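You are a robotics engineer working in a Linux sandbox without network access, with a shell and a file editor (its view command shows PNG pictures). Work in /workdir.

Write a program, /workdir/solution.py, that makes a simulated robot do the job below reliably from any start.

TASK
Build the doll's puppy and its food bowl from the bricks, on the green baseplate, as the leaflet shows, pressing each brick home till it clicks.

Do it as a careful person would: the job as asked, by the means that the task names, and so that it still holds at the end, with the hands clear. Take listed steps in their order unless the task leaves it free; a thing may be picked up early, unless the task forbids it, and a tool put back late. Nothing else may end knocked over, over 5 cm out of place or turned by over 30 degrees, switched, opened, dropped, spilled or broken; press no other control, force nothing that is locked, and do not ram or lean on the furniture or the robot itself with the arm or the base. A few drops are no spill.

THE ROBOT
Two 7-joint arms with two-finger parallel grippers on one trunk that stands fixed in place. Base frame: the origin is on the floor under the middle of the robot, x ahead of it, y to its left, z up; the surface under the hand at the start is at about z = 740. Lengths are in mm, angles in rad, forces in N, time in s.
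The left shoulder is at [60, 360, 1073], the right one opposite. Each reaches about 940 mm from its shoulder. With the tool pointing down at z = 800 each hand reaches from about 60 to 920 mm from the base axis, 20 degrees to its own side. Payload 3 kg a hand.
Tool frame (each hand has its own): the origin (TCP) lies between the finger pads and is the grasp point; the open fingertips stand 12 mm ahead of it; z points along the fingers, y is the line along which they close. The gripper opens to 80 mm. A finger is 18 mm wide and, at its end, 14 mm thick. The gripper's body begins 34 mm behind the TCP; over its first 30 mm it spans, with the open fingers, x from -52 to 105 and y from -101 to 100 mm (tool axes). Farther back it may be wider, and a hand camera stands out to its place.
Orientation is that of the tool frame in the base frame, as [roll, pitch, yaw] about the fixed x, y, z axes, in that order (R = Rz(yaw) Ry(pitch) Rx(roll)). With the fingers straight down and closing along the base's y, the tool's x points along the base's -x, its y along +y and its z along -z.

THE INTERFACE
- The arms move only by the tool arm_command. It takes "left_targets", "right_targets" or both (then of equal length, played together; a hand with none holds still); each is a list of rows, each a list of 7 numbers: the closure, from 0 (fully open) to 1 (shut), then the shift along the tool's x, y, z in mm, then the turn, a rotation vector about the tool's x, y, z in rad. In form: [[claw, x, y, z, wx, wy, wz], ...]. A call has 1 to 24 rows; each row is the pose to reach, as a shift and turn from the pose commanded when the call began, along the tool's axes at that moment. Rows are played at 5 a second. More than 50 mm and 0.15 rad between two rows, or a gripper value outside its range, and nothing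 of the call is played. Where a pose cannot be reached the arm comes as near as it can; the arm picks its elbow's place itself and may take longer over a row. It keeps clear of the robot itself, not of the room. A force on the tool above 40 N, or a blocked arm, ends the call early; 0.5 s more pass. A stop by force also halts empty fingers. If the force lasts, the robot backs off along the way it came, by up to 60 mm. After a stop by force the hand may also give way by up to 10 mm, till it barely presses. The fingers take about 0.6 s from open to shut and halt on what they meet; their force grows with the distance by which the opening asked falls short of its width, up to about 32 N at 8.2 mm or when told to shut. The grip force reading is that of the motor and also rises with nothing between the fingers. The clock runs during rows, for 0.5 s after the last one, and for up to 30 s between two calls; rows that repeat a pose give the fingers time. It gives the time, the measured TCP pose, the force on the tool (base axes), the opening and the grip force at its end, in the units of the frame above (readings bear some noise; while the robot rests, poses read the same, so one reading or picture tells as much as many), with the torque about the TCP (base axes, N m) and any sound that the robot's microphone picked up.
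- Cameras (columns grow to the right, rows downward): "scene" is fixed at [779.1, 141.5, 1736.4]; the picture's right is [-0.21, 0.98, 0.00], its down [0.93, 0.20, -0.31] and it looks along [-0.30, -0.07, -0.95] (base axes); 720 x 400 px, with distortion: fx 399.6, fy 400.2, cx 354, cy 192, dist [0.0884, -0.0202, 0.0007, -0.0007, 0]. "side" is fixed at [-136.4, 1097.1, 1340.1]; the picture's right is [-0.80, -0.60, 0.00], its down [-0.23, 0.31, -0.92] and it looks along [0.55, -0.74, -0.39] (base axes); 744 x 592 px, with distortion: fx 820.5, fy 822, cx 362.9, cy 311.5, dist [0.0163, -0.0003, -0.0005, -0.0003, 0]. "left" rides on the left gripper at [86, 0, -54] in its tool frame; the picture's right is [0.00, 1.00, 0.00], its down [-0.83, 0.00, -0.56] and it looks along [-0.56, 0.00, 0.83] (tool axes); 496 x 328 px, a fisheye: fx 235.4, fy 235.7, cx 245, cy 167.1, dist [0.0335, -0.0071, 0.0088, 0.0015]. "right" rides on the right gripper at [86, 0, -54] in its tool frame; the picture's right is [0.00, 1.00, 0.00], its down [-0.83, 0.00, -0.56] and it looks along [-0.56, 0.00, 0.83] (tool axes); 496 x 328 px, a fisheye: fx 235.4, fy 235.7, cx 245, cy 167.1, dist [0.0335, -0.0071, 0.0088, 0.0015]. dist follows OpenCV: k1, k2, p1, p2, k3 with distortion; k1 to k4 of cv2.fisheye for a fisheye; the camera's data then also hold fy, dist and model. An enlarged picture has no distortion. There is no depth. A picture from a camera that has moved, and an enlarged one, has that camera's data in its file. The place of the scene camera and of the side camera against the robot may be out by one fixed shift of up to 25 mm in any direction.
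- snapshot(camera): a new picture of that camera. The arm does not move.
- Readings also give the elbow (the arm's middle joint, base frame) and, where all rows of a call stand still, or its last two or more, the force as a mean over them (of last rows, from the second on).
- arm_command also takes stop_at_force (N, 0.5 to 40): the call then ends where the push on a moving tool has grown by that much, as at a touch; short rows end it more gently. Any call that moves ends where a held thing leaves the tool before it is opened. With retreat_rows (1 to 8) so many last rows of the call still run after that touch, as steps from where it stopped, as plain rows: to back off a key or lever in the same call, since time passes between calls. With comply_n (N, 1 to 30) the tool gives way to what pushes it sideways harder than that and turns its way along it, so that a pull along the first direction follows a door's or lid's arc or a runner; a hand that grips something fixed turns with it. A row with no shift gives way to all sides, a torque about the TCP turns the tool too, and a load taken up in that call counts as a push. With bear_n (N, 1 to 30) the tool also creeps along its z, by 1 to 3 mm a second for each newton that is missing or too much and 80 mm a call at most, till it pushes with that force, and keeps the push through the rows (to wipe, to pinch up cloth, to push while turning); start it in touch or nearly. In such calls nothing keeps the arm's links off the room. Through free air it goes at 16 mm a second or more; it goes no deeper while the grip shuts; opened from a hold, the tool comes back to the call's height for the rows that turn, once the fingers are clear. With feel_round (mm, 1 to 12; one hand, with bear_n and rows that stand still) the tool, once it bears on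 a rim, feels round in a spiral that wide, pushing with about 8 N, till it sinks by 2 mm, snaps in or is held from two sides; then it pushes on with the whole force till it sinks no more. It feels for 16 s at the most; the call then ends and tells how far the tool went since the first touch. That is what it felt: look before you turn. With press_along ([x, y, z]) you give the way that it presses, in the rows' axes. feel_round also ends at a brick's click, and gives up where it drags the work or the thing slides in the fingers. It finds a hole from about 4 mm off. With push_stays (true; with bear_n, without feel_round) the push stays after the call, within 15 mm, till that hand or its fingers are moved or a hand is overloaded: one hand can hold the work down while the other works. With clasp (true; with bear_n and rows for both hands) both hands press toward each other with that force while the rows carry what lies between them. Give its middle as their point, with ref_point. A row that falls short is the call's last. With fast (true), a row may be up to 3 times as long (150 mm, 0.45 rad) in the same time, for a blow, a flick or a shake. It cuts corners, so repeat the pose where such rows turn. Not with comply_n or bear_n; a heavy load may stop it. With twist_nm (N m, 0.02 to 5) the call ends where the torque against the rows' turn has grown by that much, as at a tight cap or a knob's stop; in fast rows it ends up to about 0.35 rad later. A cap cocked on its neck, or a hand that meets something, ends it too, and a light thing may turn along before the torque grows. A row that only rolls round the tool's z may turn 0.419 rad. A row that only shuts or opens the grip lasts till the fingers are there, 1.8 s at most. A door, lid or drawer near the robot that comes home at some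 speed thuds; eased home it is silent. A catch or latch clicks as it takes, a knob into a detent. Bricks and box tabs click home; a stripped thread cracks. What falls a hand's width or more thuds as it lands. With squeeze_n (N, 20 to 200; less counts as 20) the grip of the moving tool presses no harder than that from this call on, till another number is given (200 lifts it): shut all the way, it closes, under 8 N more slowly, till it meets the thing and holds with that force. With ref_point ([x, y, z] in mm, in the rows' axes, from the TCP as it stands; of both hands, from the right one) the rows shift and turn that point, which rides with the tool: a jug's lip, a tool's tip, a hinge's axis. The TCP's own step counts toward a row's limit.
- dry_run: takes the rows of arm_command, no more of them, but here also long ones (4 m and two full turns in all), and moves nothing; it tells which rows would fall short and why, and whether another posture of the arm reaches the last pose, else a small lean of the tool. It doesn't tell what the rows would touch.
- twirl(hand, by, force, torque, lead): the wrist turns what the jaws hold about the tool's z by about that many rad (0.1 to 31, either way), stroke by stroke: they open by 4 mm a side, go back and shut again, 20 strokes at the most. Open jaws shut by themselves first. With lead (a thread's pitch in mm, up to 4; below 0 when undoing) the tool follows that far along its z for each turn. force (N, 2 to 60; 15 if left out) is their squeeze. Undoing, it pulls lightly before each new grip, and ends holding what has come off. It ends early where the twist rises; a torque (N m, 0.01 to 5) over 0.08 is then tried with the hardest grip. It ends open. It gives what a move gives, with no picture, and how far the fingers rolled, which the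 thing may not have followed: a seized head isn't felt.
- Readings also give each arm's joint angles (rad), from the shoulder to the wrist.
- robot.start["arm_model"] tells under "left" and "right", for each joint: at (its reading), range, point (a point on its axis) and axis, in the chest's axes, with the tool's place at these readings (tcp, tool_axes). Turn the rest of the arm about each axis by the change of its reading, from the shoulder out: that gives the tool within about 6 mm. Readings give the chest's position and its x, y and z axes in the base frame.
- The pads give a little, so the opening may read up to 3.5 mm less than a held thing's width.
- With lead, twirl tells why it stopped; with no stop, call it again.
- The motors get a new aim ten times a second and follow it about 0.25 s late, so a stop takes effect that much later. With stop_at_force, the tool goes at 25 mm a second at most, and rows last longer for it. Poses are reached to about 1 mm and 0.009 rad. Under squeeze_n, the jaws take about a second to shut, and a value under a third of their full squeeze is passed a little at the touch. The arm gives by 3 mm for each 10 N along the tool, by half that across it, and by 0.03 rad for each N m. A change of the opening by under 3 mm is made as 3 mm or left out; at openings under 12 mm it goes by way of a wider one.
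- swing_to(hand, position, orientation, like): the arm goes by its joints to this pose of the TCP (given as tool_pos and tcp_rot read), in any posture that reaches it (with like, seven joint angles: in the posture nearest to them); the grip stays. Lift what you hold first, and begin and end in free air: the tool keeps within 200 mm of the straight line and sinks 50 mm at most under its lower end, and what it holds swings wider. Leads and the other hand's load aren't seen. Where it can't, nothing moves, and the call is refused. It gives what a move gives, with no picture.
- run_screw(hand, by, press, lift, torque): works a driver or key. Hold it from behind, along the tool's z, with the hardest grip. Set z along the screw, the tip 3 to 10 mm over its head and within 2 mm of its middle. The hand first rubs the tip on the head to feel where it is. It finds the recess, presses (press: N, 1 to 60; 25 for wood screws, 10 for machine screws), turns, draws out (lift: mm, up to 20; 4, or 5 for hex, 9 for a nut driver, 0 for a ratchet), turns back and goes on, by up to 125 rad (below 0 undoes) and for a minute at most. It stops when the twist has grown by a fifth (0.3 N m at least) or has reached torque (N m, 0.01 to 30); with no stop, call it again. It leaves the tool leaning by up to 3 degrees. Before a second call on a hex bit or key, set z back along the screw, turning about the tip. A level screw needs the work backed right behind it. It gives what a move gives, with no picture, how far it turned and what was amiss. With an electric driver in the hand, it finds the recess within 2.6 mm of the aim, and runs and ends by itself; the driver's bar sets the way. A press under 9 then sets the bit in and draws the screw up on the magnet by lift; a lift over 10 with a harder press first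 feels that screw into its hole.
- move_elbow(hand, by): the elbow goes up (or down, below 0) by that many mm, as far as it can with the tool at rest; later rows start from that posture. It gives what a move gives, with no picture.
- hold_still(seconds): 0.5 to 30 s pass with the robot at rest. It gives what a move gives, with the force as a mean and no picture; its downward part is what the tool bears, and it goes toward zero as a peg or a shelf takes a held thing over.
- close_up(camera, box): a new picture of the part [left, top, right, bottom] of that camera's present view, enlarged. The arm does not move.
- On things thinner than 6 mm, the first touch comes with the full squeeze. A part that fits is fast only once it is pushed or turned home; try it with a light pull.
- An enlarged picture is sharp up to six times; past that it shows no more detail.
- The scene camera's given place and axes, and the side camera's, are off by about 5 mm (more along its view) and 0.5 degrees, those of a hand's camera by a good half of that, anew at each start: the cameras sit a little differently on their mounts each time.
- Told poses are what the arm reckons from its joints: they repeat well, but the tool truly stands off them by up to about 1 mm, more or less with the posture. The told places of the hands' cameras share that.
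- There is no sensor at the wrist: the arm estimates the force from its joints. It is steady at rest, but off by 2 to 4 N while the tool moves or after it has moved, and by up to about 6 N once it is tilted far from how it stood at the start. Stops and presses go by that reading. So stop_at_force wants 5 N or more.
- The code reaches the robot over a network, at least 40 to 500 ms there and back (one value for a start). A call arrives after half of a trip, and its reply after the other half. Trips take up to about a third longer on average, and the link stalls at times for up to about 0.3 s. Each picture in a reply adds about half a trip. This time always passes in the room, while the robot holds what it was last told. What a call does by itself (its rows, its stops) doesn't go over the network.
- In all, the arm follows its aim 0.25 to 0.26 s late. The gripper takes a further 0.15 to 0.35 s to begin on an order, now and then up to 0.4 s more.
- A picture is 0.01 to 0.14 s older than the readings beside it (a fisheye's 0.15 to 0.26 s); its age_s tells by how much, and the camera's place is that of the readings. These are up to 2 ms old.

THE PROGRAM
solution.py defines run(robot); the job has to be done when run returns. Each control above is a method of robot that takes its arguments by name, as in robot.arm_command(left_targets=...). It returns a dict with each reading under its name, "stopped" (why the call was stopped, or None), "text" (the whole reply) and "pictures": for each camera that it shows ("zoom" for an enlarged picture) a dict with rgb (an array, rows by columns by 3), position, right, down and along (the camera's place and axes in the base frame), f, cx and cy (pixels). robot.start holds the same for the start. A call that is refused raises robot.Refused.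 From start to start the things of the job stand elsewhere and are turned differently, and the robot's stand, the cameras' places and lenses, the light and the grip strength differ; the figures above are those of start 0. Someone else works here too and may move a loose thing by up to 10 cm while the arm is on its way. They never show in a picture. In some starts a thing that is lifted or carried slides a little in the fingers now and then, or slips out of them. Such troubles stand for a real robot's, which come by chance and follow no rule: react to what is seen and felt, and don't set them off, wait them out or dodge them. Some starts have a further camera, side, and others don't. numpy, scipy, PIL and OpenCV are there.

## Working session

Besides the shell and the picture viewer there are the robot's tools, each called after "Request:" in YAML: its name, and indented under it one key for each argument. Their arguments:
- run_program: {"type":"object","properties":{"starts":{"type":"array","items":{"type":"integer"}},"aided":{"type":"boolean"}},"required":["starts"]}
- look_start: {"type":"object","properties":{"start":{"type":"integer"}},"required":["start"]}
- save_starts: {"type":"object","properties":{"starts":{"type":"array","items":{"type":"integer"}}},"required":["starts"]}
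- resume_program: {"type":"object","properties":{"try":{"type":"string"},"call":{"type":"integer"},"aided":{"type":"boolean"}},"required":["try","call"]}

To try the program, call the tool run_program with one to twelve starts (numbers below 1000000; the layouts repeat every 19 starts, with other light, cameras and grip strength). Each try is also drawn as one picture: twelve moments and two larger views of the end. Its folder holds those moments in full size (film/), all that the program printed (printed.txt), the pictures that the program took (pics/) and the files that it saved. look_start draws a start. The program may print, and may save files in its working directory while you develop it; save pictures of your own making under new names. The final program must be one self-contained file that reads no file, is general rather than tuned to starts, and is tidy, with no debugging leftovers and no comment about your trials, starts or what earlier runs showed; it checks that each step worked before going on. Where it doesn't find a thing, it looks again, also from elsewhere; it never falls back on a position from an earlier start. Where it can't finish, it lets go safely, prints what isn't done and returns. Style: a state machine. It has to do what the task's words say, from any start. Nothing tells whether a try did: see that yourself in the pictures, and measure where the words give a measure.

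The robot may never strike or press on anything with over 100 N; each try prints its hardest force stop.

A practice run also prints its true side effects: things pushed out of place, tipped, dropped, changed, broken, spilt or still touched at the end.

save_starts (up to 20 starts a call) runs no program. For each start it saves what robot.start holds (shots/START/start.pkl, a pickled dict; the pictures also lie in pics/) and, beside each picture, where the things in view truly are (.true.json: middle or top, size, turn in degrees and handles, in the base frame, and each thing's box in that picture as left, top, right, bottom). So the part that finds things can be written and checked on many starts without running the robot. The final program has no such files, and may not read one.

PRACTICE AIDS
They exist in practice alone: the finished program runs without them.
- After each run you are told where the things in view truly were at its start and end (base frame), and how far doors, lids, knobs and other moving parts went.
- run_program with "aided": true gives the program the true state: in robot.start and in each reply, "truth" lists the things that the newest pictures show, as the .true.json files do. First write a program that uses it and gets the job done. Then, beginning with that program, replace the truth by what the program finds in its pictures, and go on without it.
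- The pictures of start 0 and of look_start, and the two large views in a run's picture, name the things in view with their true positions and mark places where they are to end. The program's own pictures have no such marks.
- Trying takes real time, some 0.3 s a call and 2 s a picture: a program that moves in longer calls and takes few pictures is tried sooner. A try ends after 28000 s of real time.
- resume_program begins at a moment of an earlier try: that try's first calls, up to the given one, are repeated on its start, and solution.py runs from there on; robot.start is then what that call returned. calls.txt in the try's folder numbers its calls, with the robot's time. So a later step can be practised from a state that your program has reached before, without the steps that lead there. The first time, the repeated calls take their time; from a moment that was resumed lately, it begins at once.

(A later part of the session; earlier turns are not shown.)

```bash
cd /workdir && cat src/e_planning.py
```

```text
# ---------------------------------------------------------------- what is where, and how to take it

LOOK_BACK = 38.0
RELEASE = 7.0
LEAST_ROOM = 1.2
LOWEST_TRAVEL = TABLE + 62


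def clearance(tool, opening, points, load=None):
    """The room left round the gripper (and a load: shape, pose in the tool) as it comes in along its z."""
    housing = np.array([PALM] + HOUSING, float) + [-4, 4]
    blocks = [finger_blocks(opening), housing]
    if load is not None:
        hull = apply(load[1], load[0].hull)
        blocks.append([np.c_[hull.min(0), hull.max(0)]])
    blocks = np.concatenate(blocks)
    lowest = tool[2, 3] + (blocks * tool[2, :3, None]).min(2).sum(1).min()
    if lowest < TABLE + LEAST_ROOM / 2:
        return lowest - TABLE - LEAST_ROOM
    local = apply(inverse(tool), points)
    local = local[(np.abs(local[:, :2]) < 140).all(1) & (local[:, 2] < blocks[:, 2, 1].max() + 30)]
    beside = np.maximum(blocks[:, None, :2, 0] - local[:, :2], local[:, :2] - blocks[:, None, :2, 1])
    gaps = np.maximum(beside.max(2), local[:, 2] - blocks[:, 2, 1:])
    return float(gaps.min(initial=30.0))


def room_at_seat(tool, grip, points):
    return min(clearance(tool, grip.width + spare, points) for spare in (0, RELEASE))


def drawn_back(tool, distance=LOOK_BACK):
    return tool @ shift(z=-distance)


@dataclass(eq=False)
class Grip:
    """The tool's pose in a piece's frame, the width between the fingers, and how awkward that is."""
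    hold: np.ndarray
    width: float
    cost: float


def tip_height(shape):
    """How far over a piece's underside the fingertips end."""
    return 6.5 if shape.height > PLATE else 1.7


def leaning(lean):
    """The tool's pose, leaning about the closing line, whose fingertips come down to the origin."""
    return FINGERS_DOWN @ turn(y=lean) @ shift(FINGER_HALF * np.sign(lean), 0, -TIP)


def grips_on(shape, offsets, leans):
    """Grips on parallel sides, shifted along the fingers' width and leaning."""
    for quarter, along, lean in product(range(0, 4, 2 if shape.sloped else 1), offsets, np.radians(leans)):
        length, width = 2 * np.roll(shape.half, quarter)
        if width < WIDEST - 12 and abs(along) <= length / 2 - 4:
            hold = turn(z=quarter * QUARTER) @ shift(along, 0, tip_height(shape)) @ leaning(lean)
            yield Grip(hold, width, abs(along) + 200 * abs(lean) + abs(width - 32) / 4)


@dataclass(eq=False)
class Job:
    """One hand takes one piece, from the given one of its like poses, to a seat or to a spot on the table."""
    hand: Hand
    piece: Piece
    source: np.ndarray
    grip: Grip
    opening: float
    cost: float
    seat: Seat = None
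    spot: np.ndarray = None
    sliding: bool = False

    @property
    def tool(self):
        return self.source @ self.grip.hold


class Table:
    """What is known of the things on the table."""

    def __init__(self, hands):
        self.hands = hands
        self.base = None
        self.built, self.loose, self.tried = [], [], []
        self.leaflets = self.clutter = np.empty((0, 3))
        self.known_top = np.empty((0, 2), np.float32)

    @property
    def open_seats(self):
        return [seat for seat in PLAN if seat not in self.built]

    def parts(self, seats=None):
        """The baseplate and the pieces on it as shapes with poses in the baseplate's frame."""
        seats = self.built if seats is None else seats
        return [(BASEPLATE.shape, np.eye(4))] + [(seat.kind.shape, seat.pose) for seat in seats]

    def bodies(self, seats=None):
        return [] if self.base is None else [(shape, self.base @ at) for shape, at in self.parts(seats)]

    def obstacles(self, without=None, seats=None):
        bodies = self.bodies(seats) + [piece.body for piece in self.loose if piece is not without]
        return np.vstack([self.leaflets, self.clutter] + [apply(at, shape.surface) for shape, at in bodies])

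    def missing(self):
        """The kinds of which fewer pieces are known than the open seats call for."""
        wanted = Counter(seat.kind for seat in self.open_seats)
        return list(wanted - Counter(piece.kind for piece in self.loose)) + [BASEPLATE] * (self.base is None)

    def take_stock(self, scans):
        """Brings the baseplate's pose and the loose pieces up to date from (plan view, labels) pairs."""
        fits = [find_baseplate(*scan, self.parts(), self.base) for scan in scans]
        pose, score = max(fits, key=lambda fit: fit[1])
        if score > FAINT:
            self.base = levelled(pose, TABLE)
            if not self.built:
                self.base = min(Piece(BASEPLATE, self.base).like_poses(), key=self.remoteness)
        found = []
        for plan, labels in scans:
            labels = np.where(silhouettes(plan, self.bodies()), UNSEEN, labels)
            found += find_pieces(plan, labels)
            self.loose = [piece for piece in self.loose if not plan.contains(outline(plan, *piece.body), 20).all()
                          or (labels[cv2.dilate(silhouettes(plan, [piece.body]), disc(10)) > 0] == UNSEEN).any()]
        candidates, self.loose = sorted(found, key=lambda piece: -piece.score) + self.loose, []
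        for piece in candidates:
            if all(apart(piece.pose, other.pose) > 18 for other in self.loose):
                self.loose.append(piece)

    def take_surroundings(self, scans):
        """Notes the leaflets, the clutter, and where there surely is table top."""
        bodies = self.bodies() + [piece.body for piece in self.loose]
        leaflets, clutter = [], []
        for plan, labels in scans:
            points, covered = find_leaflets(plan, labels, self.base[0, 3])
            leaflets.append(points)
            clutter.append(find_clutter(plan, labels, covered | silhouettes(plan, bodies)))
        self.leaflets, self.clutter = np.vstack(leaflets), np.vstack(clutter)
        sure = [self.base] + [piece.pose for piece in self.loose if piece.score > 1.5 * FAINT]
        self.known_top = np.vstack([self.known_top, np.float32(sure)[:, :2, 3]])

    def remoteness(self, base):
        """How far the arms have to stretch to build on a baseplate in this pose."""
        return sum(min(np.linalg.norm((base @ seat.pose)[:2, 3] - hand.shoulder[:2]) for hand in self.hands) ** 8
                   for seat in PLAN)

    def open_side(self, seat):
        """The direction (x, y in the seat's frame) away from the built pieces that stand against a seat."""
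        away = np.zeros(2)
        for other in self.built:
            corners = apply(inverse(seat.pose) @ other.pose, other.kind.shape.hull)
            low, high = corners.min(0), corners.max(0)
            gaps = np.maximum(low[:2], -high[:2]) - seat.kind.shape.half
            if high[2] > STUD_HEIGHT + 1 and gaps.max() < 1 and gaps.min() < -1:
                away[gaps.argmax()] -= np.sign(low[gaps.argmax()])
        return away

    def seat_grips(self, seat, hand, seats=None):
        """The grips with which a hand can set a piece on its seat, and what each costs there."""
        points = self.obstacles(seats=seats)
        points = points[np.linalg.norm(points[:, :2] - self.base[:2, 3], axis=1) < 260]
        options = []
        for grip in grips_on(seat.kind.shape, (0, -3.5, 3.5), (0, -10, 10, -20, 20)):
            tool = self.base @ seat.pose @ grip.hold
            slack = min(hand.slack(tool), hand.slack(raised(tool, 45)))
            cost = grip.cost + max(0, 40 - slack)
            if slack < 8 or (options and cost > min(cost for _, cost in options) + 40):
                continue
            if room_at_seat(tool, grip, points) >= LEAST_ROOM:
                options.append((grip, cost))
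        return options

    def picks(self, hand, piece, grips, points):
        """The ways in which a hand can take a piece with the given (grip, cost) pairs."""
        points = points[np.linalg.norm(points[:, :2] - piece.pose[:2, 3], axis=1) < 320]
        for source, (grip, cost) in product(piece.like_poses(), grips):
            tool = source @ grip.hold
            slack = min(hand.slack(tool), hand.slack(drawn_back(tool)))
            if slack < 4:
                continue
            for spare in (15, 11, 8):
                room = clearance(tool, grip.width + spare, points)
                if room >= spare / 4:
                    cost += max(0, 40 - slack) + 3 * (15 - spare) + 3 * max(0, 10 - room)
                    cost += np.linalg.norm(tool[:3, 3] - hand.shoulder) / 20 + 2 * abs(hand.roll(tool))
                    cost += 200 * max(0, 0.45 - piece.score) + 150 * sum(
                        apart(tool, old) < 15 and abs(wrap(heading(tool) - heading(old))) < 0.3 for old in self.tried)
                    yield Job(hand, piece, source, grip, grip.width + spare, cost)
                    break

    def free_picks(self, piece, points):
        """Any way at all of taking a piece; a leaning tool is tried only where an upright one fails."""
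        for leans in ((0,), (-12, 12, -24, 24), (30, 35, 39, 42, 45)):
            grips = [(grip, grip.cost) for grip in grips_on(piece.kind.shape, (0, -11, 11, -27, 27), leans)]
            jobs = [job for hand in self.hands for job in self.picks(hand, piece, grips, points)]
            yield from sorted(jobs, key=lambda job: job.cost)

    def direct_jobs(self, seat):
        jobs = []
        for hand in self.hands:
            grips = self.seat_grips(seat, hand)
            for piece in self.loose:
                if piece.kind is seat.kind:
                    jobs += self.picks(hand, piece, grips, self.obstacles(piece))
        for job in jobs:
            job.seat = seat
            job.cost += apart(job.source, self.base) / 30
        return sorted(jobs, key=lambda job: job.cost)

    def spots(self, piece):
        """Free places on the known part of the table top, the handiest first."""
        top = cv2.convexHull(self.known_top)
        grid = np.array(list(product(*(np.arange(a, b, 20.0) for a, b in zip(top.min(0)[0], top.max(0)[0])))))
        grid = grid[[cv2.pointPolygonTest(top, tuple(point), False) > 0 for point in grid]]
        points = self.obstacles(piece)
        room = cKDTree(points[:, :2]).query(grid)[0] - np.linalg.norm(piece.kind.shape.half)
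        cost = np.linalg.norm(grid - [480, 0], axis=1) - 4 * np.minimum(room, 40)
        return [grid[i] for i in np.argsort(cost) if room[i] > 8]

    def set_downs(self, job):
        """Poses on the table in which a job's hand can leave its piece."""
        points = self.obstacles(job.piece)
        for (x, y), yaw in product(self.spots(job.piece)[:80], np.arange(8) * np.pi / 4):
            spot = level(x, y, TABLE, yaw)
            tool = spot @ job.grip.hold
            if job.hand.slack(tool) > 30 and clearance(tool, job.opening, points) > 8:
                yield spot

    def relay(self, piece):
        """A job that sets a piece down where it can be taken to its seat from."""
        seat = next((seat for seat in self.open_seats if seat.kind is piece.kind), None)
        if seat is None:
            return None
        later = self.built + self.open_seats[:self.open_seats.index(seat)]
        grips = {hand: self.seat_grips(seat, hand, later) for hand in self.hands}
        fair = 70 + min((cost for options in grips.values() for _, cost in options), default=0)
        points = self.obstacles(piece, later)
        for job in islice(self.free_picks(piece, self.obstacles(piece)), 8):
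            for spot in self.set_downs(job):
                if any(onward.cost < fair for hand in self.hands
                       for onward in self.picks(hand, Piece(piece.kind, spot), grips[hand], points)):
                    job.spot = spot
                    return job
        return None

    def slide(self, piece):
        """A job that drags a piece under the shut fingertips to where it can be gripped."""
        shape, points = piece.kind.shape, self.obstacles(piece)
        low = points[points[:, 2] < TABLE + shape.top + 5]
        centre = apply(piece.pose, np.r_[shape.crown, shape.top])
        for lean, hand, veer in product(np.radians((0, 25, 42)), self.hands, (0, -0.4, 0.4, -0.8, 0.8, -1.5, 1.5)):
            inward = hand.azimuth(centre) + np.pi
            tool = level(*centre, inward) @ leaning(lean)
            steps = [shift(*length * turn(z=inward + veer)[:3, 0]) for length in range(0, 70, 10)]
            if (all(hand.slack(step @ tool) > 4 and clearance(step @ tool, 0, points) > 3 for step in steps)
                    and all((np.abs(apply(inverse(step @ piece.pose), low)[:, :2]) > shape.half + 1).any(1).all()
                            for step in steps[1:])
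                    and any(self.free_picks(Piece(piece.kind, steps[-1] @ piece.pose), points))):
                grip = Grip(inverse(piece.pose) @ tool, 0.0, 0.0)
                return Job(hand, piece, piece.pose, grip, 0.0, 0.0, spot=steps[-1] @ piece.pose, sliding=True)
        return None

    def endangered(self, job):
        """A piece that can be taken now, but no longer once this job's piece is seated."""
        for piece in self.loose:
            if piece is not job.piece and apart(piece.pose, self.base) < 260:
                later, now = self.obstacles(piece, self.built + [job.seat]), self.obstacles(piece)
                if not any(self.free_picks(piece, later)) and any(self.free_picks(piece, now)):
                    return piece
        return None

    def next_job(self):
        """The next piece to seat, or else a move that makes that possible."""
        seat = self.open_seats[0]
        jobs = self.direct_jobs(seat)
        if jobs:
            threatened = self.endangered(jobs[0])
            return (threatened and self.relay(threatened)) or jobs[0]
        wanted = [piece for piece in self.loose if piece.kind is seat.kind]
        neighbours = [piece for piece in self.loose if piece.kind is not seat.kind
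                      and any(apart(piece.pose, other.pose) < 90 for other in wanted)]
        moves = chain(map(self.relay, wanted + neighbours), map(self.slide, wanted))
        return next(filter(None, moves), None)

    def way(self, hand, target, load=None):
        """The stops of the lowest clear way to a pose; a load is kept low until near the end."""
        points = self.obstacles()
        start, opening = hand.pose, max(hand.width, hand.opening)
        for detour, rise in product((0, 120, 240), np.arange(0, 300, 25.0)):
            ends = [raised(end, max(0, LOWEST_TRAVEL + rise - end[2, 3])) for end in (start, target)]
            direct = hand.line(*ends, 20.0)
            if detour:
                ends.insert(1, shift(x=-detour) @ direct[len(direct) // 2])
            elif load is not None and apart(*ends) > 200:
                near = next(pose for pose in direct if apart(pose, target) < 150)
                ends.insert(1, raised(near, min(0, ends[0][2, 3] - near[2, 3])))
            poses = [pose for a, b in zip(ends, ends[1:]) for pose in hand.line(a, b, 25.0)]
            if all(hand.slack(pose) > 0 and clearance(pose, opening, points, load) > 12 for pose in poses):
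                return [stop for stop, last in zip(ends + [target], [start] + ends) if not np.allclose(stop, last)] or [target]
        raise Trouble(f"there is no clear way for the {hand.side} hand")
```

```bash
cd /workdir && cat src/f_builder.py src/z_dev.py
```

```text
# ---------------------------------------------------------------- the state machine

SURVEY_HEIGHT = TABLE + 320
SURVEY_SHIFTS = [(0, 0), (50, -110), (-30, 110)]
CLEARLY = 0.42
HOVER, PERCHED = 5.3, 4.2
MOST_ATTEMPTS = 6
MOST_TROUBLES = 40


class State(Enum):
    CALIBRATE = auto()
    SURVEY = auto()
    CHOOSE = auto()
    REACH = auto()
    SLIDE = auto()
    GRASP = auto()
    SET_DOWN = auto()
    APPROACH = auto()
    ALIGN = auto()
    PRESS = auto()
    RELEASE = auto()
    VERIFY = auto()
    TAMP = auto()
    RECOVER = auto()
    FINISH = auto()
    DONE = auto()


class Builder:
    """Each state is a method of the same name that does one step and returns the next state."""

    def __init__(self, robot):
        self.robot, self.heard = robot, Counter()
        self.hands = [Hand(robot, side, self.heard) for side in ("left", "right")]
        self.table = Table(self.hands)
        self.job = self.sighting = None
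        self.taken = self.held = self.target = None
        self.surveys = self.troubles = self.attempts = self.tamps = 0
        self.joints_before = None
        self.skew = 0.0

    def run(self, state=State.CALIBRATE):
        while state is not State.DONE:
            try:
                state = getattr(self, state.name.lower())()
            except (Trouble, self.robot.Refused) as trouble:
                print(f"{state.name.lower()}: {trouble}")
                self.troubles += 1
                state = State.FINISH if self.troubles > MOST_TROUBLES + 3 else State.RECOVER

    @property
    def joints(self):
        """How many pieces are fast: each clicks as it goes home and pops if it comes loose."""
        return self.heard["click"] - self.heard["pop"]

    @property
    def clicked(self):
        """Whether the piece in work has clicked home."""
        return self.joints_before is not None and self.joints > self.joints_before

    @property
    def all_fast(self):
        """Whether it has, and so has anything that came loose under it and can be pressed through it."""
        return self.clicked and (self.job.seat.overhanging or self.joints > len(self.table.built))

    # ------------------------------------------------------------ moving and looking

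    @property
    def load(self):
        return None if self.held is None else (self.job.piece.kind.shape, self.held)

    def park(self, hand):
        if np.linalg.norm(offset(hand.pose, hand.rest)[:3]) > 20:
            hand.move(*self.table.way(hand, hand.rest, self.load))
        hand.untwist()

    def travel(self, hand, target):
        for other in self.hands:
            if other is not hand or hand.elbow_drift > 1.2:
                self.park(other)
        hand.move(*self.table.way(hand, target, self.load))
        hand.raise_elbow()

    def scan(self, hand, station, low, high):
        """Looks down on a rectangle of the table from above a station (x, y)."""
        self.travel(hand, hand.within_reach(shift(*station, SURVEY_HEIGHT) @ FINGERS_DOWN))
        plan = hand.photograph_table(np.array(low, float), np.array(high, float))
        labels = colour_labels(plan.rgb)
        if self.load and hand is self.job.hand:
            labels[cv2.dilate(silhouettes(plan, [(self.load[0], hand.pose @ self.held)]), disc(30)) > 0] = UNSEEN
        return plan, labels

    def rescan(self, hand, pose):
        """Looks afresh at everything round a place."""
        centre = pose[:2, 3]
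        station = centre + [-90, 0] + SURVEY_SHIFTS[self.troubles % len(SURVEY_SHIFTS)]
        self.table.take_stock([self.scan(hand, station, centre - 210, centre + 210)])

    def look_round(self, hand, place):
        """Pictures of a place and of what may lie over it, from several sides."""
        points = self.table.obstacles()
        top = points[np.linalg.norm(points[:, :2] - place[:2], axis=1) < 70, 2].max(initial=TABLE)
        views = []
        for angle in (-2.1, -0.7, 0.7, 2.1):
            yaw = hand.azimuth(place) - hand.sign * ROLL_MIDDLE + angle
            tool = level(*place[:2], max(top + 45, TABLE + 110), yaw) @ FINGERS_DOWN @ shift(x=25)
            self.travel(hand, hand.within_reach(tool))
            views.append(hand.photograph(np.array([[*place[:2], TABLE], [*place[:2], top]]), 85.0))
        return views

    def neighbours(self, piece):
        return [other.body for other in self.table.loose
                if other is not piece and apart(other.pose, piece.pose) < 110] + self.table.bodies()

    def look_at_piece(self, hand, piece):
        """A picture of the place where a piece is expected, and what stands there most likely."""
        view = hand.photograph(apply(piece.pose, piece.kind.shape.hull), 14.0)
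        fits = [fit_piece(view, kind, piece.pose @ turn(z=angle), 7.0, self.neighbours(piece), hand.gripper)
                for kind in KINDS if kind.colour == piece.kind.colour
                for angle in np.arange(0, kind.shape.period - 0.1, QUARTER)]
        return view, max(fits, key=lambda fit: fit.score + 0.05 * (fit.kind is piece.kind))

    def edges_of(self, piece, view, pose):
        parts = [(piece.kind.shape, np.eye(4))]
        return visible_edges(view, parts, pose, self.neighbours(piece), self.job.hand.gripper)

    def look_at_baseplate(self, hand):
        """Corrects the baseplate's pose, which must be about what it was."""
        table = self.table
        view = hand.photograph(np.vstack([apply(at, shape.hull) for shape, at in table.bodies()]), 10.0)
        others = [(self.load[0], hand.pose @ self.held)] if self.load else []
        pose, score = fit_standing(view, table.parts(), table.base, 7.0, others, hand.gripper)
        if score < CLEARLY or apart(best_row(view, table.parts(), pose, others, hand.gripper), pose) > 1:
            raise Trouble("the baseplate is not where it was")
        table.base = levelled(pose, TABLE)

    def see_load(self, view):
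        """Measures the held piece in the tool frame, from how it was taken unless it has slid since."""
        hand = self.job.hand
        parts = [(self.job.piece.kind.shape, self.taken)]

        def fit(pose, spread):
            edges = visible_edges(view, parts, pose, self.table.bodies(), hand.gripper)
            pose = refine_pose([(view, edges)], pose, pose, spread)
            return edges, pose, balanced_support(view, edges, pose)

        edges, pose, score = fit(hand.pose, [0.2, 0.5, 0.2, 0.008, 0.012, 0.008])
        self.held = inverse(hand.pose) @ pose @ self.taken
        shifted = np.hypot(*offset(hand.pose, pose)[[0, 2]]) > 0.8
        if shifted or score < 0.6:
            start = search_pose(view, edges, hand.pose, [6, 0, 13, 0, 0.25, 0])
            _, slid, better = fit(start, [1, 0.5, 1, 0.008, 0.03, 0.008])
            close = np.linalg.norm(offset(pose, slid) * [1, 1, 1, 40, 40, 40]) < 3
            if better - score > (0.1 if not shifted else -0.02 if close else 0.06):
                self.taken = self.held = inverse(hand.pose) @ slid @ self.taken
                score = better
        if score < 0.3:
            raise Trouble(f"the {self.job.piece.kind.name} is not in the fingers as it should be")

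    def see_seat(self, hand, view, seat, pose, others):
        """The pose of a seat, from the edges of the pieces round it."""
        parts = [(shape, inverse(seat.pose) @ at) for shape, at in self.table.parts()]
        edges = visible_edges(view, parts, pose, others, hand.gripper)
        start = search_pose(view, edges, pose, [3.0, 3.0, 0, 0, 0, 0], 0.5)
        upright = levelled(pose, TABLE + seat.pose[2, 3])
        pose = refine_pose([(view, edges)], start, upright, [2, 2, 0.6, 0.004, 0.004, 0.02])
        if balanced_support(view, edges, pose) < 0.36:
            raise Trouble("the puppy is not where it was")
        return pose

    def sight(self):
        """Measures the held piece and its seat in one picture."""
        hand, seat = self.job.hand, self.job.seat
        places = hand.pose @ self.held, self.target, raised(self.target, -BRICK)
        view = hand.photograph(np.vstack([apply(place, seat.kind.shape.hull) for place in places]), 12.0)
        self.see_load(view)
        self.target = self.see_seat(hand, view, seat, self.target, [(seat.kind.shape, hand.pose @ self.held)])

    def misfit(self):
        """The held piece's shift and turn from its seat."""
        return offset(self.target, self.job.hand.pose @ self.held)

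    def gap(self):
        """The held piece's height over its seat if it is in line with it, however far off the camera it is."""
        hand, error = self.job.hand, self.misfit()
        ray = offset(self.target, hand.pose @ hand.mount)[:3] - [0, 0, self.job.seat.kind.shape.height]
        return error[2] - ray[2] * (error[:2] @ ray[:2]) / (ray[:2] @ ray[:2])

    def over_seat(self, gap, stand_off=0.0):
        """The tool pose that holds the piece over its seat, standing off from pieces beside it."""
        aside = stand_off * self.table.open_side(self.job.seat)
        return self.target @ shift(*aside, gap) @ inverse(self.held)

    def pressure(self):
        """The stroke (mm) and the greatest force (N) for the seat; more would lever an overhang off."""
        return (1.5, 9.5) if self.job.seat.overhanging else (4.0, 27.0)

    # ------------------------------------------------------------ the states

    def calibrate(self):
        for hand in self.hands:
            for x in (None, 520, 400):
                if x is not None:
                    hand.move(shift(x, hand.pose[1, 3], SURVEY_HEIGHT) @ FINGERS_DOWN)
                if hand.calibrate():
                    break
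            else:
                print(f"the {hand.side} camera could not be checked against its fingers")
        return State.SURVEY

    def survey(self):
        dx, dy = SURVEY_SHIFTS[self.surveys % len(SURVEY_SHIFTS)]
        self.surveys += 1
        scans = []
        for hand in self.hands:
            ys = sorted([-130 * hand.sign, 660 * hand.sign])
            for x, xs in ((440, (290, 760)), (690, (560, 1050))):
                station = x + dx, (260 + dy) * hand.sign
                scans.append(self.scan(hand, station, *zip(xs, ys)))
        self.table.take_stock(scans)
        if self.table.missing() and self.surveys < len(SURVEY_SHIFTS):
            return State.SURVEY
        if self.table.base is None:
            print("the green baseplate was not found")
            return State.FINISH
        self.table.take_surroundings(scans)
        return State.CHOOSE

    def choose(self):
        self.joints_before = None
        if not self.table.open_seats or self.troubles > MOST_TROUBLES:
            return State.FINISH
        self.job = self.table.next_job()
        if self.job is not None:
            return State.REACH
        if self.surveys < 2 * len(SURVEY_SHIFTS):
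            return State.SURVEY
        print(f"no {self.table.open_seats[0].kind.name} can be found and taken")
        return State.FINISH

    def reach(self):
        job, hand, table = self.job, self.job.hand, self.table
        piece, expected, planned = job.piece, job.piece.kind, job.source
        hand.opening = job.opening
        table.tried.append(job.tool)
        self.travel(hand, drawn_back(job.tool))
        view, seen = self.look_at_piece(hand, piece)
        if seen.score < CLEARLY:
            table.loose.remove(piece)
            raise Trouble(f"the {expected.name} is not where it was")
        piece.kind, piece.pose, piece.score = seen.kind, seen.pose, seen.score
        job.source = seen.pose_like(planned)
        if (seen.kind is not expected or np.linalg.norm(offset(planned, job.source)[3:]) > 0.2
                or clearance(job.tool, job.opening, table.obstacles(piece)) < 0):
            return State.CHOOSE
        self.sighting = view, self.edges_of(piece, view, job.source)
        hand.move(drawn_back(job.tool, 24))
        return State.SLIDE if job.sliding else State.GRASP

    def slide(self):
        job, hand = self.job, self.job.hand
        hand.touch_down(raised(job.tool, 1.5), stride=6)
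        hand.sink(3.5)
        hand.play(hand.route(raised(job.spot @ job.grip.hold, -2.0), stride=5))
        hand.move(raised(hand.pose, 10), drawn_back(raised(hand.pose, 10)))
        self.table.loose.remove(job.piece)
        self.rescan(hand, job.spot)
        self.troubles += 1
        return State.CHOOSE

    def grasp(self):
        job, hand, kind = self.job, self.job.hand, self.job.piece.kind
        hand.touch_down(job.tool)
        view = hand.photograph(apply(job.source, kind.shape.hull), 10.0)
        edges = self.edges_of(job.piece, view, job.source)
        start = search_pose(view, edges, job.source, [2.4, 2.4, 0, 0, 0, 0], 0.4)
        source = refine_pose([self.sighting, (view, edges)], start, job.source, [2, 2, 1, 0.004, 0.004, 0.05])
        if balanced_support(view, edges, source) < 0.3:
            raise Trouble(f"the {kind.name} is not between the fingers")
        hand.set_opening(0)
        if not -3.6 < hand.width - job.grip.width < 1.5:
            raise Trouble(f"the fingers did not close on the {kind.name}")
        self.table.loose.remove(job.piece)
        self.table.tried.pop()
        unsquared = offset(hand.pose, source @ job.grip.hold)
        self.taken = self.held = moved(np.eye(4), unsquared * [1, 0, 1, 0, 1, 0]) @ inverse(job.grip.hold)
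        self.attempts, self.tamps, self.skew = 0, 0, 0.0
        return State.APPROACH if job.seat else State.SET_DOWN

    def set_down(self):
        job, hand, shape = self.job, self.job.hand, self.job.piece.kind.shape
        if job.spot is None:
            job.spot = next(self.table.set_downs(job), job.source)
        self.travel(hand, raised(job.spot, 32) @ job.grip.hold)
        self.see_load(hand.photograph(apply(hand.pose @ self.held, shape.hull), 14.0))
        tool = job.spot @ job.grip.hold
        lowest = apply(tool @ self.held, shape.hull)[:, 2].min()
        hand.touch_down(raised(tool, max(0.0, TABLE + 0.4 - lowest)))
        hand.set_opening(job.opening)
        job.piece.pose = levelled(hand.pose @ self.held, TABLE)
        self.held = None
        self.table.loose.append(job.piece)
        hand.move(drawn_back(hand.pose))
        return State.CHOOSE

    def approach(self):
        job, hand, table = self.job, self.job.hand, self.table
        top = max(at[2, 3] + shape.top for shape, at in table.parts())
        gap = max(30.0, top + 14 - job.seat.pose[2, 3])
        self.target = table.base @ job.seat.pose
        if hand.slack(self.over_seat(0)) < 2:
            return State.SET_DOWN
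        self.travel(hand, self.over_seat(gap))
        self.look_at_baseplate(hand)
        self.target = table.base @ job.seat.pose
        self.sight()
        if room_at_seat(self.over_seat(0), job.grip, table.obstacles()) < -0.5:
            return State.SET_DOWN
        return State.ALIGN

    def align(self):
        hand, seat = self.job.hand, self.job.seat
        self.attempts += 1
        if self.attempts > MOST_ATTEMPTS:
            raise Trouble(f"the {seat.kind.name} does not go in")
        for gap, stand_off in ((BRICK + 6, 2.0), (10.0, 1.6), (HOVER, 1.2)):
            if self.misfit()[2] > gap + 3:
                hand.touch_down(self.over_seat(gap, stand_off), stride=8)
                self.sight()
        for tolerance in np.arange(0.25, 0.6, 0.04):
            wanted = self.over_seat(HOVER + max(0.0, self.skew / 1.5), 0.3) @ shift(x=self.skew)
            error = offset(wanted @ self.held, hand.pose @ self.held)
            if np.hypot(*error[:2]) + 0.7 * abs(error[5]) * max(seat.kind.shape.half) < tolerance:
                break
            hand.nudge(wanted)
        if self.table.open_side(seat).any():
            hand.sink(0.0, (self.over_seat(0, -0.5) - self.over_seat(0, 0.3))[:2, 3])
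        return State.PRESS

    def press(self):
        hand = self.job.hand
        stroke, hardest = self.pressure()
        hover, idle, pops = hand.aim, hand.push, self.heard["pop"]
        self.joints_before = self.joints
        hand.sink(self.misfit()[2] - 3.0)
        self.sight()
        touch = self.gap()
        for _ in range(7):
            gap, force = self.gap(), hand.push - idle
            perched = gap > max(3.0, touch - 0.3)
            if force > min(hardest, 14 if perched else hardest) or self.heard["pop"] > pops:
                break
            if gap < (1.5 if self.all_fast else -1.5):
                break
            hand.bear_down(stroke)
        hand.bear_down(min(0.0, hand.aim[2, 3] - hand.pose[2, 3] + 1.5))
        self.sight()
        if self.all_fast or abs(self.gap()) < 2.2:
            return State.RELEASE
        if perched:
            self.skew = np.clip(1.5 * (self.misfit()[2] - PERCHED), -self.attempts, self.attempts)
            self.skew += (0, 0, 0.5, -0.5)[self.attempts % 4]
        hand.sink(hand.aim[2, 3] - hover[2, 3])
        self.sight()
        return State.ALIGN

    def release(self):
        hand = self.job.hand
        hand.set_opening(self.job.grip.width + RELEASE)
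        self.held = None
        hand.move(raised(hand.pose, 34), stride=12)
        return State.VERIFY

    def verify(self):
        hand, table, seat = self.job.hand, self.table, self.job.seat
        shape = seat.kind.shape
        view = hand.photograph(np.vstack([apply(raised(self.target, up), shape.hull) for up in (0, -BRICK)]), 14.0)
        self.target = self.see_seat(hand, view, seat, self.target, [(shape, self.target)])
        edges = visible_edges(view, [(shape, np.eye(4))], self.target, table.bodies(), hand.gripper)
        pose = refine_pose([(view, edges)], self.target, self.target, [1, 1, 1, 0.01, 0.01, 0.02], 1.5)
        error = np.linalg.norm(offset(self.target, pose)[:3]) if balanced_support(view, edges, pose) > 0.3 else np.inf
        if not self.all_fast and error < 4 and self.tamps < 2:
            return State.TAMP
        if error > 1.5:
            raise Trouble(f"the {seat.kind.name} does not sit on its seat")
        if not self.clicked:
            print(f"the {seat.kind.name} sits on its seat, but no click was heard")
        table.base = levelled(self.target @ inverse(seat.pose), TABLE)
        table.built.append(seat)
        self.surveys = 0
        return State.CHOOSE

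    def tamp(self):
        """Presses a piece that is on its seat, but not yet fast, with the shut fingers."""
        hand, shape = self.job.hand, self.job.seat.kind.shape
        stroke, hardest = self.pressure()
        self.tamps += 1
        above = hand.pose
        on_top = self.target @ shift(*shape.crown, shape.top - tip_height(shape)) @ self.job.grip.hold
        hand.set_opening(0)
        hand.touch_down(raised(on_top, 2.0), stride=6)
        idle = hand.push
        for _ in range(9):
            if self.all_fast or hand.push - idle > hardest:
                break
            hand.bear_down(min(stroke, 2.5))
        hand.move(above, stride=6)
        hand.set_opening(self.job.grip.width + RELEASE)
        return State.VERIFY

    def recover(self):
        for hand in self.hands:
            hand.come_to_rest()
        if self.job is None:
            return State.SURVEY
        job, hand = self.job, self.job.hand
        holding = self.held is not None and hand.width > job.grip.width - 9 and not self.all_fast
        if not holding and hand.opening == 0 and not job.sliding:
            hand.set_opening(max(job.grip.width, hand.width) + RELEASE)
        if not holding:
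            self.held = None
        if self.all_fast and job.seat in self.table.open_seats:
            self.table.built.append(job.seat)
        self.joints_before = None
        if hand.pose[2, 3] < SURVEY_HEIGHT - 60:
            hand.move(raised(hand.pose, 35) if holding else drawn_back(raised(hand.pose, 3), 32))
        self.rescan(hand, hand.pose)
        if not holding:
            return State.SURVEY if self.table.missing() else State.CHOOSE
        return State.APPROACH if job.seat and self.attempts < 3 else State.SET_DOWN

    def finish(self):
        for hand in self.hands:
            with suppress(Trouble, self.robot.Refused):
                if self.held is not None and hand is self.job.hand:
                    hand.touch_down(raised(hand.pose, TABLE - hand.pose[2, 3]), np.inf, stride=2.5)
                    hand.set_opening(hand.width + RELEASE)
                    self.held = None
                    hand.move(drawn_back(hand.pose))
            with suppress(Trouble, self.robot.Refused):
                self.park(hand)
        for seat in self.table.open_seats:
            print(f"not done: step {seat.step}, {seat.kind.name}")
        if self.joints < len(self.table.built):
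            print(f"not done: {len(self.table.built) - self.joints} of the pieces did not click home")
        return State.DONE


def run(robot):
    Builder(robot).run()


# ================================================================ DEV HOOKS
import time as _t, pickle as _pk, builtins as _b, traceback as _tb
np.set_printoptions(precision=2, suppress=True, linewidth=220)
_LOG = open('log.txt', 'w'); _STOCK = open('stock.txt', 'w'); _REC = []; _S = {'calls': 0, 't': 0, 'truth': None, 'state': '', 'b': None, 'T0': _t.time()}
def log(*a):
    if _S.get('sup'): a = (*a, 'pic', *_S.pop('sup'))
    _b.print('%6.1f' % _S['t'], *a, file=_LOG, flush=True)
def print(*a):
    log('PRINT', *a)
    if 'not done' not in str(a[0]): _b.print('%.0f' % _S['t'], *[str(x)[:150] for x in a])
def _ps(p): return '[%.1f %.1f %.1f | %.1f]' % (*p[:3, 3], np.degrees(heading(p)))
def _wrap(cls, name, after):
    f = getattr(cls, name) if cls else globals()[name]
    def g(*a, **k):
        r = f(*a, **k); after(r, *a, **k); return r
    setattr(cls, name, g) if cls else globals().__setitem__(name, g)
class _Robot:
    def __init__(s, r): s.r = r; s.start = r.start; s.Refused = r.Refused
    def __getattr__(s, name):
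        f = getattr(s.r, name)
        def g(**k):
            _S['calls'] += 1; r = f(**k); _S['t'] = r.get('t', _S['t'])
            if 'left_tool_pos' in r: _S['last'] = r
            if r.get('truth'): _S['truth'] = r['truth']
            ex = [l for l in r['text'].split('\n') if 'heard' in l or 'stopped' in l or 'short' in l or 'bear' in l]
            if name == 'arm_command':
                side = 'left' if 'left_targets' in k else 'right'
                log('   cmd', side[0], len(k[side + '_targets']), {a: b for a, b in k.items() if 'targets' not in a} or '', r[side + '_tool_pos'], 'F', r[side + '_wrist_force'], 'w', r[side + '_width'], 'j', *np.round(r[side + '_joint angles'][:3], 1), *ex)
            elif ex: log('   ', name, *ex)
            return r
        return g
def _err():
    b = _S['b']; h = b.job.hand.pose; F = level(*b.target[:3, 3], heading(h) + np.pi)
    e = offset(b.target, h @ b.held); M = F[:3, :3].T @ b.target[:3, :3]
    return np.r_[M @ e[:3], M @ e[3:] * 1e3]
_wrap(Hand, 'sink', lambda r, h, d, *a: _S['b'].held is not None and _S['state'] == 'press' and log('   SUNK %.1f' % d, _err(), 'clicks', max(0, _S['b'].joints - _S['b'].joints_before), 'F', h.push, 'gap %.1f' % _S['b'].gap()))
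_wrap(Builder, 'align', lambda r, b: log('   ALIGNED', PLAN.index(b.job.seat), _err()))
def _photo(v, h, *a):
    b = _S['b']; n = len(_REC); v.n = n
    _REC.append(dict(n=n, state=_S['state'], jpg=cv2.imencode('.jpg', v.rgb, [1, 93])[1], pose=v.pose, f=v.focal, c=v.centre, tool=h.pose, w=h.width, side=h.side,
                     held=b.held, taken=b.taken, kind=b.job and KINDS.index(b.job.piece.kind), seat=b.job and b.job.seat and PLAN.index(b.job.seat), hold=b.job and b.job.grip.hold, target=b.target, base=b.table.base, built=[PLAN.index(s) for s in b.table.built], fits=[], loose=[(KINDS.index(p.kind), p.pose) for p in b.table.loose], tag=_S.get('tag')))
_wrap(Hand, 'photograph', _photo)
def _sup(r, v, e, p):
    if hasattr(v, 'n'): _REC[v.n]['fits'].append((r, v.project(apply(p, e.points)).astype(np.float16), p))
    if hasattr(v, 'n') and _S['state'] != 'reach': _S.setdefault('sup', []).append('%d:%.2f' % (v.n, r))
_wrap(None, 'balanced_support', _sup)
_wrap(Builder, 'look_at_piece', lambda r, b, h, p: log('   seen pic', len(_REC) - 1, r[1].kind.name, '%.2f' % r[1].score, _ps(r[1].pose), 'expected', _ps(p.pose)))
_wrap(Builder, 'sight', lambda r, b, **k: log('   sight err', _err(), 'held', offset(inverse(b.job.grip.hold), b.held) * [1, 1, 1, 1e3, 1e3, 1e3], 'gap %.1f' % b.gap(), 'seat', offset(b.table.base @ b.job.seat.pose, b.target) * [1, 1, 1, 1e3, 1e3, 1e3]))
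_wrap(Builder, 'grasp', lambda r, b: b.held is not None and log('   TAKEN', offset(np.eye(4), b.taken @ b.job.grip.hold) * [1, 1, 1, 1e3, 1e3, 1e3], 'z %.2f' % ((b.job.hand.pose @ b.taken)[2, 3] - TABLE)))
def _seeload(b, v, f=Builder.see_load):
    t = b.taken
    try: f(b, v)
    finally:
        if b.taken is not t: log('   SLID', offset(np.eye(4), b.taken @ inverse(t)) * [1, 1, 1, 1e3, 1e3, 1e3], 'w', b.job.hand.width)
Builder.see_load = _seeload
_wrap(Hand, 'calibrate', lambda r, h: log('   calibrated', r, h.mount[:3, 3]))
def _stock(r, t, scans):
    log('   stock', None if t.base is None else _ps(t.base), 'missing', [k.name for k in t.missing()], len(t.loose))
    _b.print(*['%s %s %.2f' % (p.kind.name, _ps(p.pose), p.score) for p in t.loose], '', sep='\n', file=_STOCK, flush=True)
    _S.setdefault('scans', []).append([(cv2.imencode('.jpg', p.rgb, [1, 95])[1], p.pose, p.focal, p.centre) for p, l in scans])
_wrap(Table, 'take_stock', _stock)
def _job(j, t):
    if j: log('   JOB', j.hand.side, j.piece.kind.name, _ps(j.source @ j.grip.hold), 'seat', j.seat and PLAN.index(j.seat), 'spot', j.spot is not None and _ps(j.spot), 'cost %.0f grip %.0f w %.0f open %.0f slack %.0f' % (j.cost, j.grip.cost, j.grip.width, j.opening, j.hand.slack(j.source @ j.grip.hold)))
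_wrap(Table, 'next_job', _job)
import io as _io, zlib as _zl, base64 as _b64
_NAMED = [*PLAN, *KINDS, BASEPLATE, *[k.shape for k in KINDS]]; _BIG = {}; _STATES = {}
class _P(_pk.Pickler):
    def persistent_id(s, o):
        if isinstance(o, type) and globals().get(o.__name__) is o and o.__module__ == __name__: return ('g', o.__name__)
        if isinstance(o, (Seat, Kind, Shape)): return ('n', [x is o for x in _NAMED].index(True))
        if isinstance(o, _Robot): return ('r', 0)
        if isinstance(o, View): return ('r', 1)
        if isinstance(o, np.ndarray) and o.size > 3000: _BIG[id(o)] = o; return ('b', id(o))
class _U(_pk.Unpickler):
    def persistent_load(s, p): return {'g': globals(), 'n': _NAMED, 'r': [s.robot, None], 'b': s.big}[p[0]][p[1]]
def _state(name):
    f = getattr(Builder, name)
    def g(b):
        _S['state'] = name; _S['b'] = b; log(name.upper(), '(real %.0f call %d)' % (_t.time() - _S['T0'], _S['calls']))
        buf = _io.BytesIO(); _P(buf).dump(b); _STATES[_S['calls'], name] = buf.getvalue()
        if name == 'choose' and len(b.table.built) >= DEV.get('stop', 99) or b.troubles > DEV.get('troubles', 99) and name != 'finish': return State.FINISH
        return f(b)
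    setattr(Builder, name, g)
DEV = {}
#EXPERIMENT
for _s in State:
    if _s is not State.DONE: _state(_s.name.lower())
def run(robot):
    try:
        if 'resume' in DEV:
            _S['calls'], name, blob, big = _pk.loads(_zl.decompress(_b64.b64decode(DEV['resume'])))
            u = _U(_io.BytesIO(blob)); u.robot = _Robot(robot); u.big = big; b = _S['b'] = u.load(); b.troubles = 0
            DEV.get('patch', id)(b); b.run(State[DEV.get('state', name).upper()])
        else: Builder(_Robot(robot)).run()
    except Exception:
        log(_tb.format_exc()); _b.print(_tb.format_exc()[-900:])
    finally:
        _pk.dump(dict(rec=_REC, scans=_S.get('scans')), open('rec.pkl', 'wb'))
        _pk.dump((_STATES, _BIG), open('states.pkl', 'wb'))
        _b.print('built', len(_S['b'].table.built), 'troubles', _S['b'].troubles, 'real %.0f' % (_t.time() - _S['T0']))
```

```bash
cd /workdir && cat x4.py ed.py ev.py show.py d12.py; ls runs | tail -30; ls runs/022_start14; tail -30 runs/022_start14/stock.txt
```

```text
DEV.update(troubles=8)
_choose=Builder.choose; _rng=None
def _c(b):
    global _rng
    T=b.table
    if _rng is None:
        _rng=np.random.default_rng(int(abs(b.robot.start['left_tool_pos'][0])*10)); _S['k']={515:0,528:8,546:4}.get(min((515,528,546),key=lambda x:abs(x-T.base[0,3]))); _S['n']=0
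    if len(T.built)<_S['k']: return _choose(b)
    if _S['n']>=9: return State.FINISH
    _S['n']+=1; n=_S['n']
    for i in _rng.permutation(len(T.loose)):
        p=T.loose[i]; lean=(-32,) if n%3==1 else (0,)
        jobs=[j for h in b.hands for j in T.picks(h,p,[(g,0) for g in grips_on(p.kind.shape,(0,),lean)],T.obstacles(p))]
        if jobs and p.score>.45 and p.kind not in _S.setdefault('used',[]): break
    _S['used'].append(p.kind); b.job=min(jobs,key=lambda j:j.cost); return State.REACH
def _drop(b):
    T=b.table;job=b.job;h=job.hand;n=_S['n']
    if len(T.built)<_S['k'] or n==0: return _sd(b)
    pts=T.obstacles()
    if n%3==1 or n==2:
        for x,y in T.spots(job.piece):
            up=level(x,y,TABLE+150,h.azimuth([x,y])+np.pi)@FINGERS_DOWN; tool=raised(up@turn(y=np.radians(80)),-92)
            if h.slack(up)>20 and clearance(tool,60,pts)>5: break
        b.travel(h,up); j0=_S['last'][h.side+'_joint angles']; h.move(raised(tool,45)); h.touch_down(tool); log('   joints',j0,_S['last'][h.side+'_joint angles'])
        h.set_opening(job.opening); h.move(raised(tool,45),up); log('   joints',_S['last'][h.side+'_joint angles'])
    else:
        if n%3==0: x,y,_=apply(T.base,[_rng.uniform(-80,80),_rng.uniform(-50,50),0])
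        else:
            o=min(T.loose,key=lambda q:apart(q.pose,T.base)+_rng.uniform(0,150)); x,y=o.pose[:2,3]+_rng.uniform(-18,18,2)
        top=pts[np.linalg.norm(pts[:,:2]-[x,y],axis=1)<110,2].max()
        b.travel(h,h.within_reach(level(x,y,top+45,h.azimuth([x,y])+_rng.uniform(-1,1))@FINGERS_DOWN)); x,y=h.pose[:2,3]; h.set_opening(job.opening)
    b.held=None; place=np.array([x,y,TABLE]); _S['tag']=(n,KINDS.index(job.piece.kind),place)
    b.rescan(h,shift(*place)); b.look_round(h,place); _S['tag']=None
    b.park(h); T.clutter=np.vstack([T.clutter,columns_over(np.array([place+[a,c,0] for a in(-25,0,25) for c in(-25,0,25)]),30)]) if n%3==1 or n==2 else T.clutter
    _b.print(n,job.piece.kind.name,place[:2].round(),[k.name for k in T.missing()].count(job.piece.kind.name))
    return State.CHOOSE
_sd=Builder.set_down; Builder.set_down=_drop; Builder.choose=_c
def sub(path, old, new):
    s=open(path).read(); assert s.count(old)==1, (path, old, s.count(old))
    open(path,'w').write(s.replace(old,new))
def between(path, a, b, new):
    s=open(path).read(); i=s.index(a); j=s.index(b,i) if b else len(s)
    open(path,'w').write(s[:i]+new+s[j:])
A,V,C,D,P,B,Z=['src/'+n+'.py' for n in 'a_model b_vision c_finding d_arm e_planning f_builder z_dev'.split()]
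import sys,re,numpy as np
# touch statistics: one line per attempt
def vec(l): return np.array(re.findall(r'-?\d+\.?\d*',l[l.index('[')+1:l.index(']')]),float)
for run in sys.argv[1:]:
    L=open(f'runs/{run}/log.txt').read().split('\n');out=None
    for l in L:
        if 'ALIGNED' in l:
            if out: print(out)
            e=vec(l);out='%2s (%5.2f %5.2f %4.1f y%3.0f)'%(l.split('ALIGNED')[1].split()[0],*e[:3],e[5])
        elif out and 'SUNK' in l:
            e=vec(l);out+=' %.1f@%.0f%s'%(e[2],float(l.split(' F ')[1].split()[0]),'*'*int(l.split('clicks ')[1].split()[0]))
        elif out and 'sight err' in l:
            e=vec(l);out+='=[%.1f %.1f %.1f]'%(*e[:3],)
        elif 'PRINT' in l and 'not done' not in l: print(out or '',l[:150]);out=None
        elif out and ('CHOOSE' in l or 'RECOVER' in l or ' ALIGN ' in l): print(out);out=None
import pickle,sys,glob,cv2,numpy as np
d=glob.glob('/workdir/runs/'+sys.argv[1]+'*')[0]
R=pickle.load(open(d+'/rec.pkl','rb'))['rec']
ims=[]
k=float(sys.argv[2])
for a in sys.argv[3:]:
    raw=a.endswith('r');r=R[int(a.rstrip('r'))];im=cv2.imdecode(r['jpg'],1)
    im=cv2.convertScaleAbs(cv2.resize(im,None,fx=k,fy=k,interpolation=cv2.INTER_CUBIC),alpha=1.2)
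    fits=r['fits'] if r['state'] not in('fetch','reach') else sorted(r['fits'],key=lambda f:-f[0])[:1]
    for n,(s,px,p) in enumerate([] if raw else fits):
        for u in px.astype(float): cv2.circle(im,tuple(int(round(((x+.5)*k-.5)*16)) for x in u),12,[(0,255,255),(255,0,255),(0,255,0),(255,255,0)][n%4],-1,cv2.LINE_AA,4)
    cv2.putText(im,'%s %s '%(a,r['state'])+' '.join('%.2f'%f[0] for f in fits),(4,16),0,.55,(255,255,0),1,cv2.LINE_AA);ims.append(im)
cols=min(len(ims),int(2000//(496*k)))
h=max(i.shape[0] for i in ims);w=max(i.shape[1] for i in ims)
o=np.zeros((h*((len(ims)+cols-1)//cols),w*cols,3),np.uint8)
for n,i in enumerate(ims): o[h*(n//cols):h*(n//cols)+i.shape[0],w*(n%cols):w*(n%cols)+i.shape[1]]=i
cv2.imwrite('/workdir/v/m.png',o[...,::-1])
from dv import *
class FakeHand(Hand):
    def __init__(s,side):
        s.side=side;s.sign=1 if side=='left' else -1;s.shoulder=np.array([60,360.*s.sign,1073]);s.rest=shift(380,500*s.sign,1060)@FINGERS_DOWN;s.pose=s.rest;s.opening=s.width=80
def simulate(scans,verbose=True):
    T=Table([FakeHand('left'),FakeHand('right')]);T.take_stock(scans);T.take_surroundings(scans)
    print('missing',[k.name for k in T.missing()],len(T.loose),'leaflet',len(T.leaflets),'clutter',len(T.clutter),T.base[:2,3])
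    ims=[]
    for p,l in scans:
        im=annotate(p,T.loose)
        for P,c in((T.leaflets,(255,0,0)),(T.clutter,(0,0,255))):
            for u in p.project(P[P[:,2]<741]).astype(int): cv2.circle(im,tuple(int(x) for x in u),3,c,-1)
        ims.append(cv2.resize(im,None,fx=.55,fy=.55,interpolation=cv2.INTER_AREA))
    save(ims,2)
    out=[]
    while T.open_seats:
        t=time.time();j=T.next_job()
        if j is None: print('STUCK',T.open_seats[0].kind.name);break
        h=j.hand;tool=j.source@j.grip.hold;h.opening=h.width=j.opening
        w1=T.way(h,drawn_back(tool));h.pose=tool;h.opening=0;h.width=j.grip.width;T.loose.remove(j.piece)
        end=(T.base@j.seat.pose if j.seat else j.spot)@j.grip.hold
        w2=T.way(h,raised(end,45),(j.piece.kind.shape,inverse(j.grip.hold)));h.pose=raised(end,34)
        if j.seat: T.built.append(j.seat)
        else: j.piece.pose=j.spot;T.loose.append(j.piece)
        out.append('%s%s:c%.0f/g%.0f%s'%(h.side[0],PLAN.index(j.seat) if j.seat else ' RELAY '+j.piece.kind.name,j.cost,j.grip.cost,' %.1fs'%(time.time()-t) if time.time()-t>1.5 else ''))
    print(' '.join(out))
if __name__=='__main__':
  P=pickle.load(open('/tmp/plans.pkl','rb'))
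  for s in map(int,sys.argv[1:]):
    sc=[View(*o[3:7]) for o in P if o[0]==s];simulate([(v,colour_labels(v.rgb)) for v in sc])
017_start2
018_start0
018_start1
018_start3
018_start4
019_start10
019_start11
019_start12
019_start13
019_start14
019_start15
019_start2
019_start5
019_start6
019_start7
019_start8
019_start9
020_start0
021_start0
022_start12
022_start14
022_start15
022_start16
022_start17
022_start18
022_start2
022_start9
023_start0
023_start14
023_start17
calls.txt
film
film.png
log.txt
pics
printed.txt
rec.pkl
solution.py
stock.txt
orange 2x2 brick [524.8 490.4 740.0 | 46.3] 0.65
orange 2x4 plate [683.1 -203.2 740.0 | 166.6] 0.64
orange 2x4 plate [537.4 -98.7 740.0 | -3.8] 0.64
orange sloped brick [600.8 412.6 740.0 | 121.4] 0.63
brown 1x2 brick [430.8 201.1 740.0 | 68.6] 0.62
black 1x2 tile [443.2 79.2 740.0 | 97.8] 0.61

white 2x3 brick [590.1 307.1 740.0 | 163.3] 0.82
white 2x6 plate [699.9 332.5 740.0 | 16.9] 0.76
orange 2x2 brick [524.4 490.7 740.0 | 46.2] 0.73
pink 2x2 plate [620.1 233.1 740.0 | 49.5] 0.71
white 2x2 brick [373.6 -326.1 740.0 | 78.8] 0.71
brown 2x2 tile [656.4 408.3 740.0 | 81.2] 0.69
red 2x2 plate [643.8 137.6 740.0 | 37.0] 0.69
brown 1x2 brick [436.3 293.3 740.0 | 44.6] 0.68
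orange sloped brick [599.6 413.6 740.0 | 121.6] 0.65
orange 2x4 plate [683.4 -203.4 740.0 | 166.7] 0.63
brown 1x2 brick [430.1 200.8 740.0 | 69.3] 0.62
yellow 2x2 tile [449.5 -72.7 740.0 | 20.1] 0.57
black 1x2 tile [442.1 78.8 740.0 | 97.5] 0.51
orange 2x4 brick [387.0 -24.0 740.0 | 99.4] 0.46
black 1x2 tile [687.9 -393.0 740.0 | -0.1] 0.33
black 1x2 tile [1013.2 -393.5 740.0 | -0.2] 0.31
black 1x2 tile [527.1 -392.7 740.0 | 179.4] 0.30
black 1x2 tile [949.4 -393.4 740.0 | -0.5] 0.29
black 1x2 tile [644.7 -392.9 740.0 | -0.1] 0.29
black 1x2 tile [727.8 -393.2 740.0 | 179.8] 0.28
black 1x2 tile [869.5 -393.2 740.0 | -0.4] 0.27
black 1x2 tile [906.1 -393.2 740.0 | 179.6] 0.26
```

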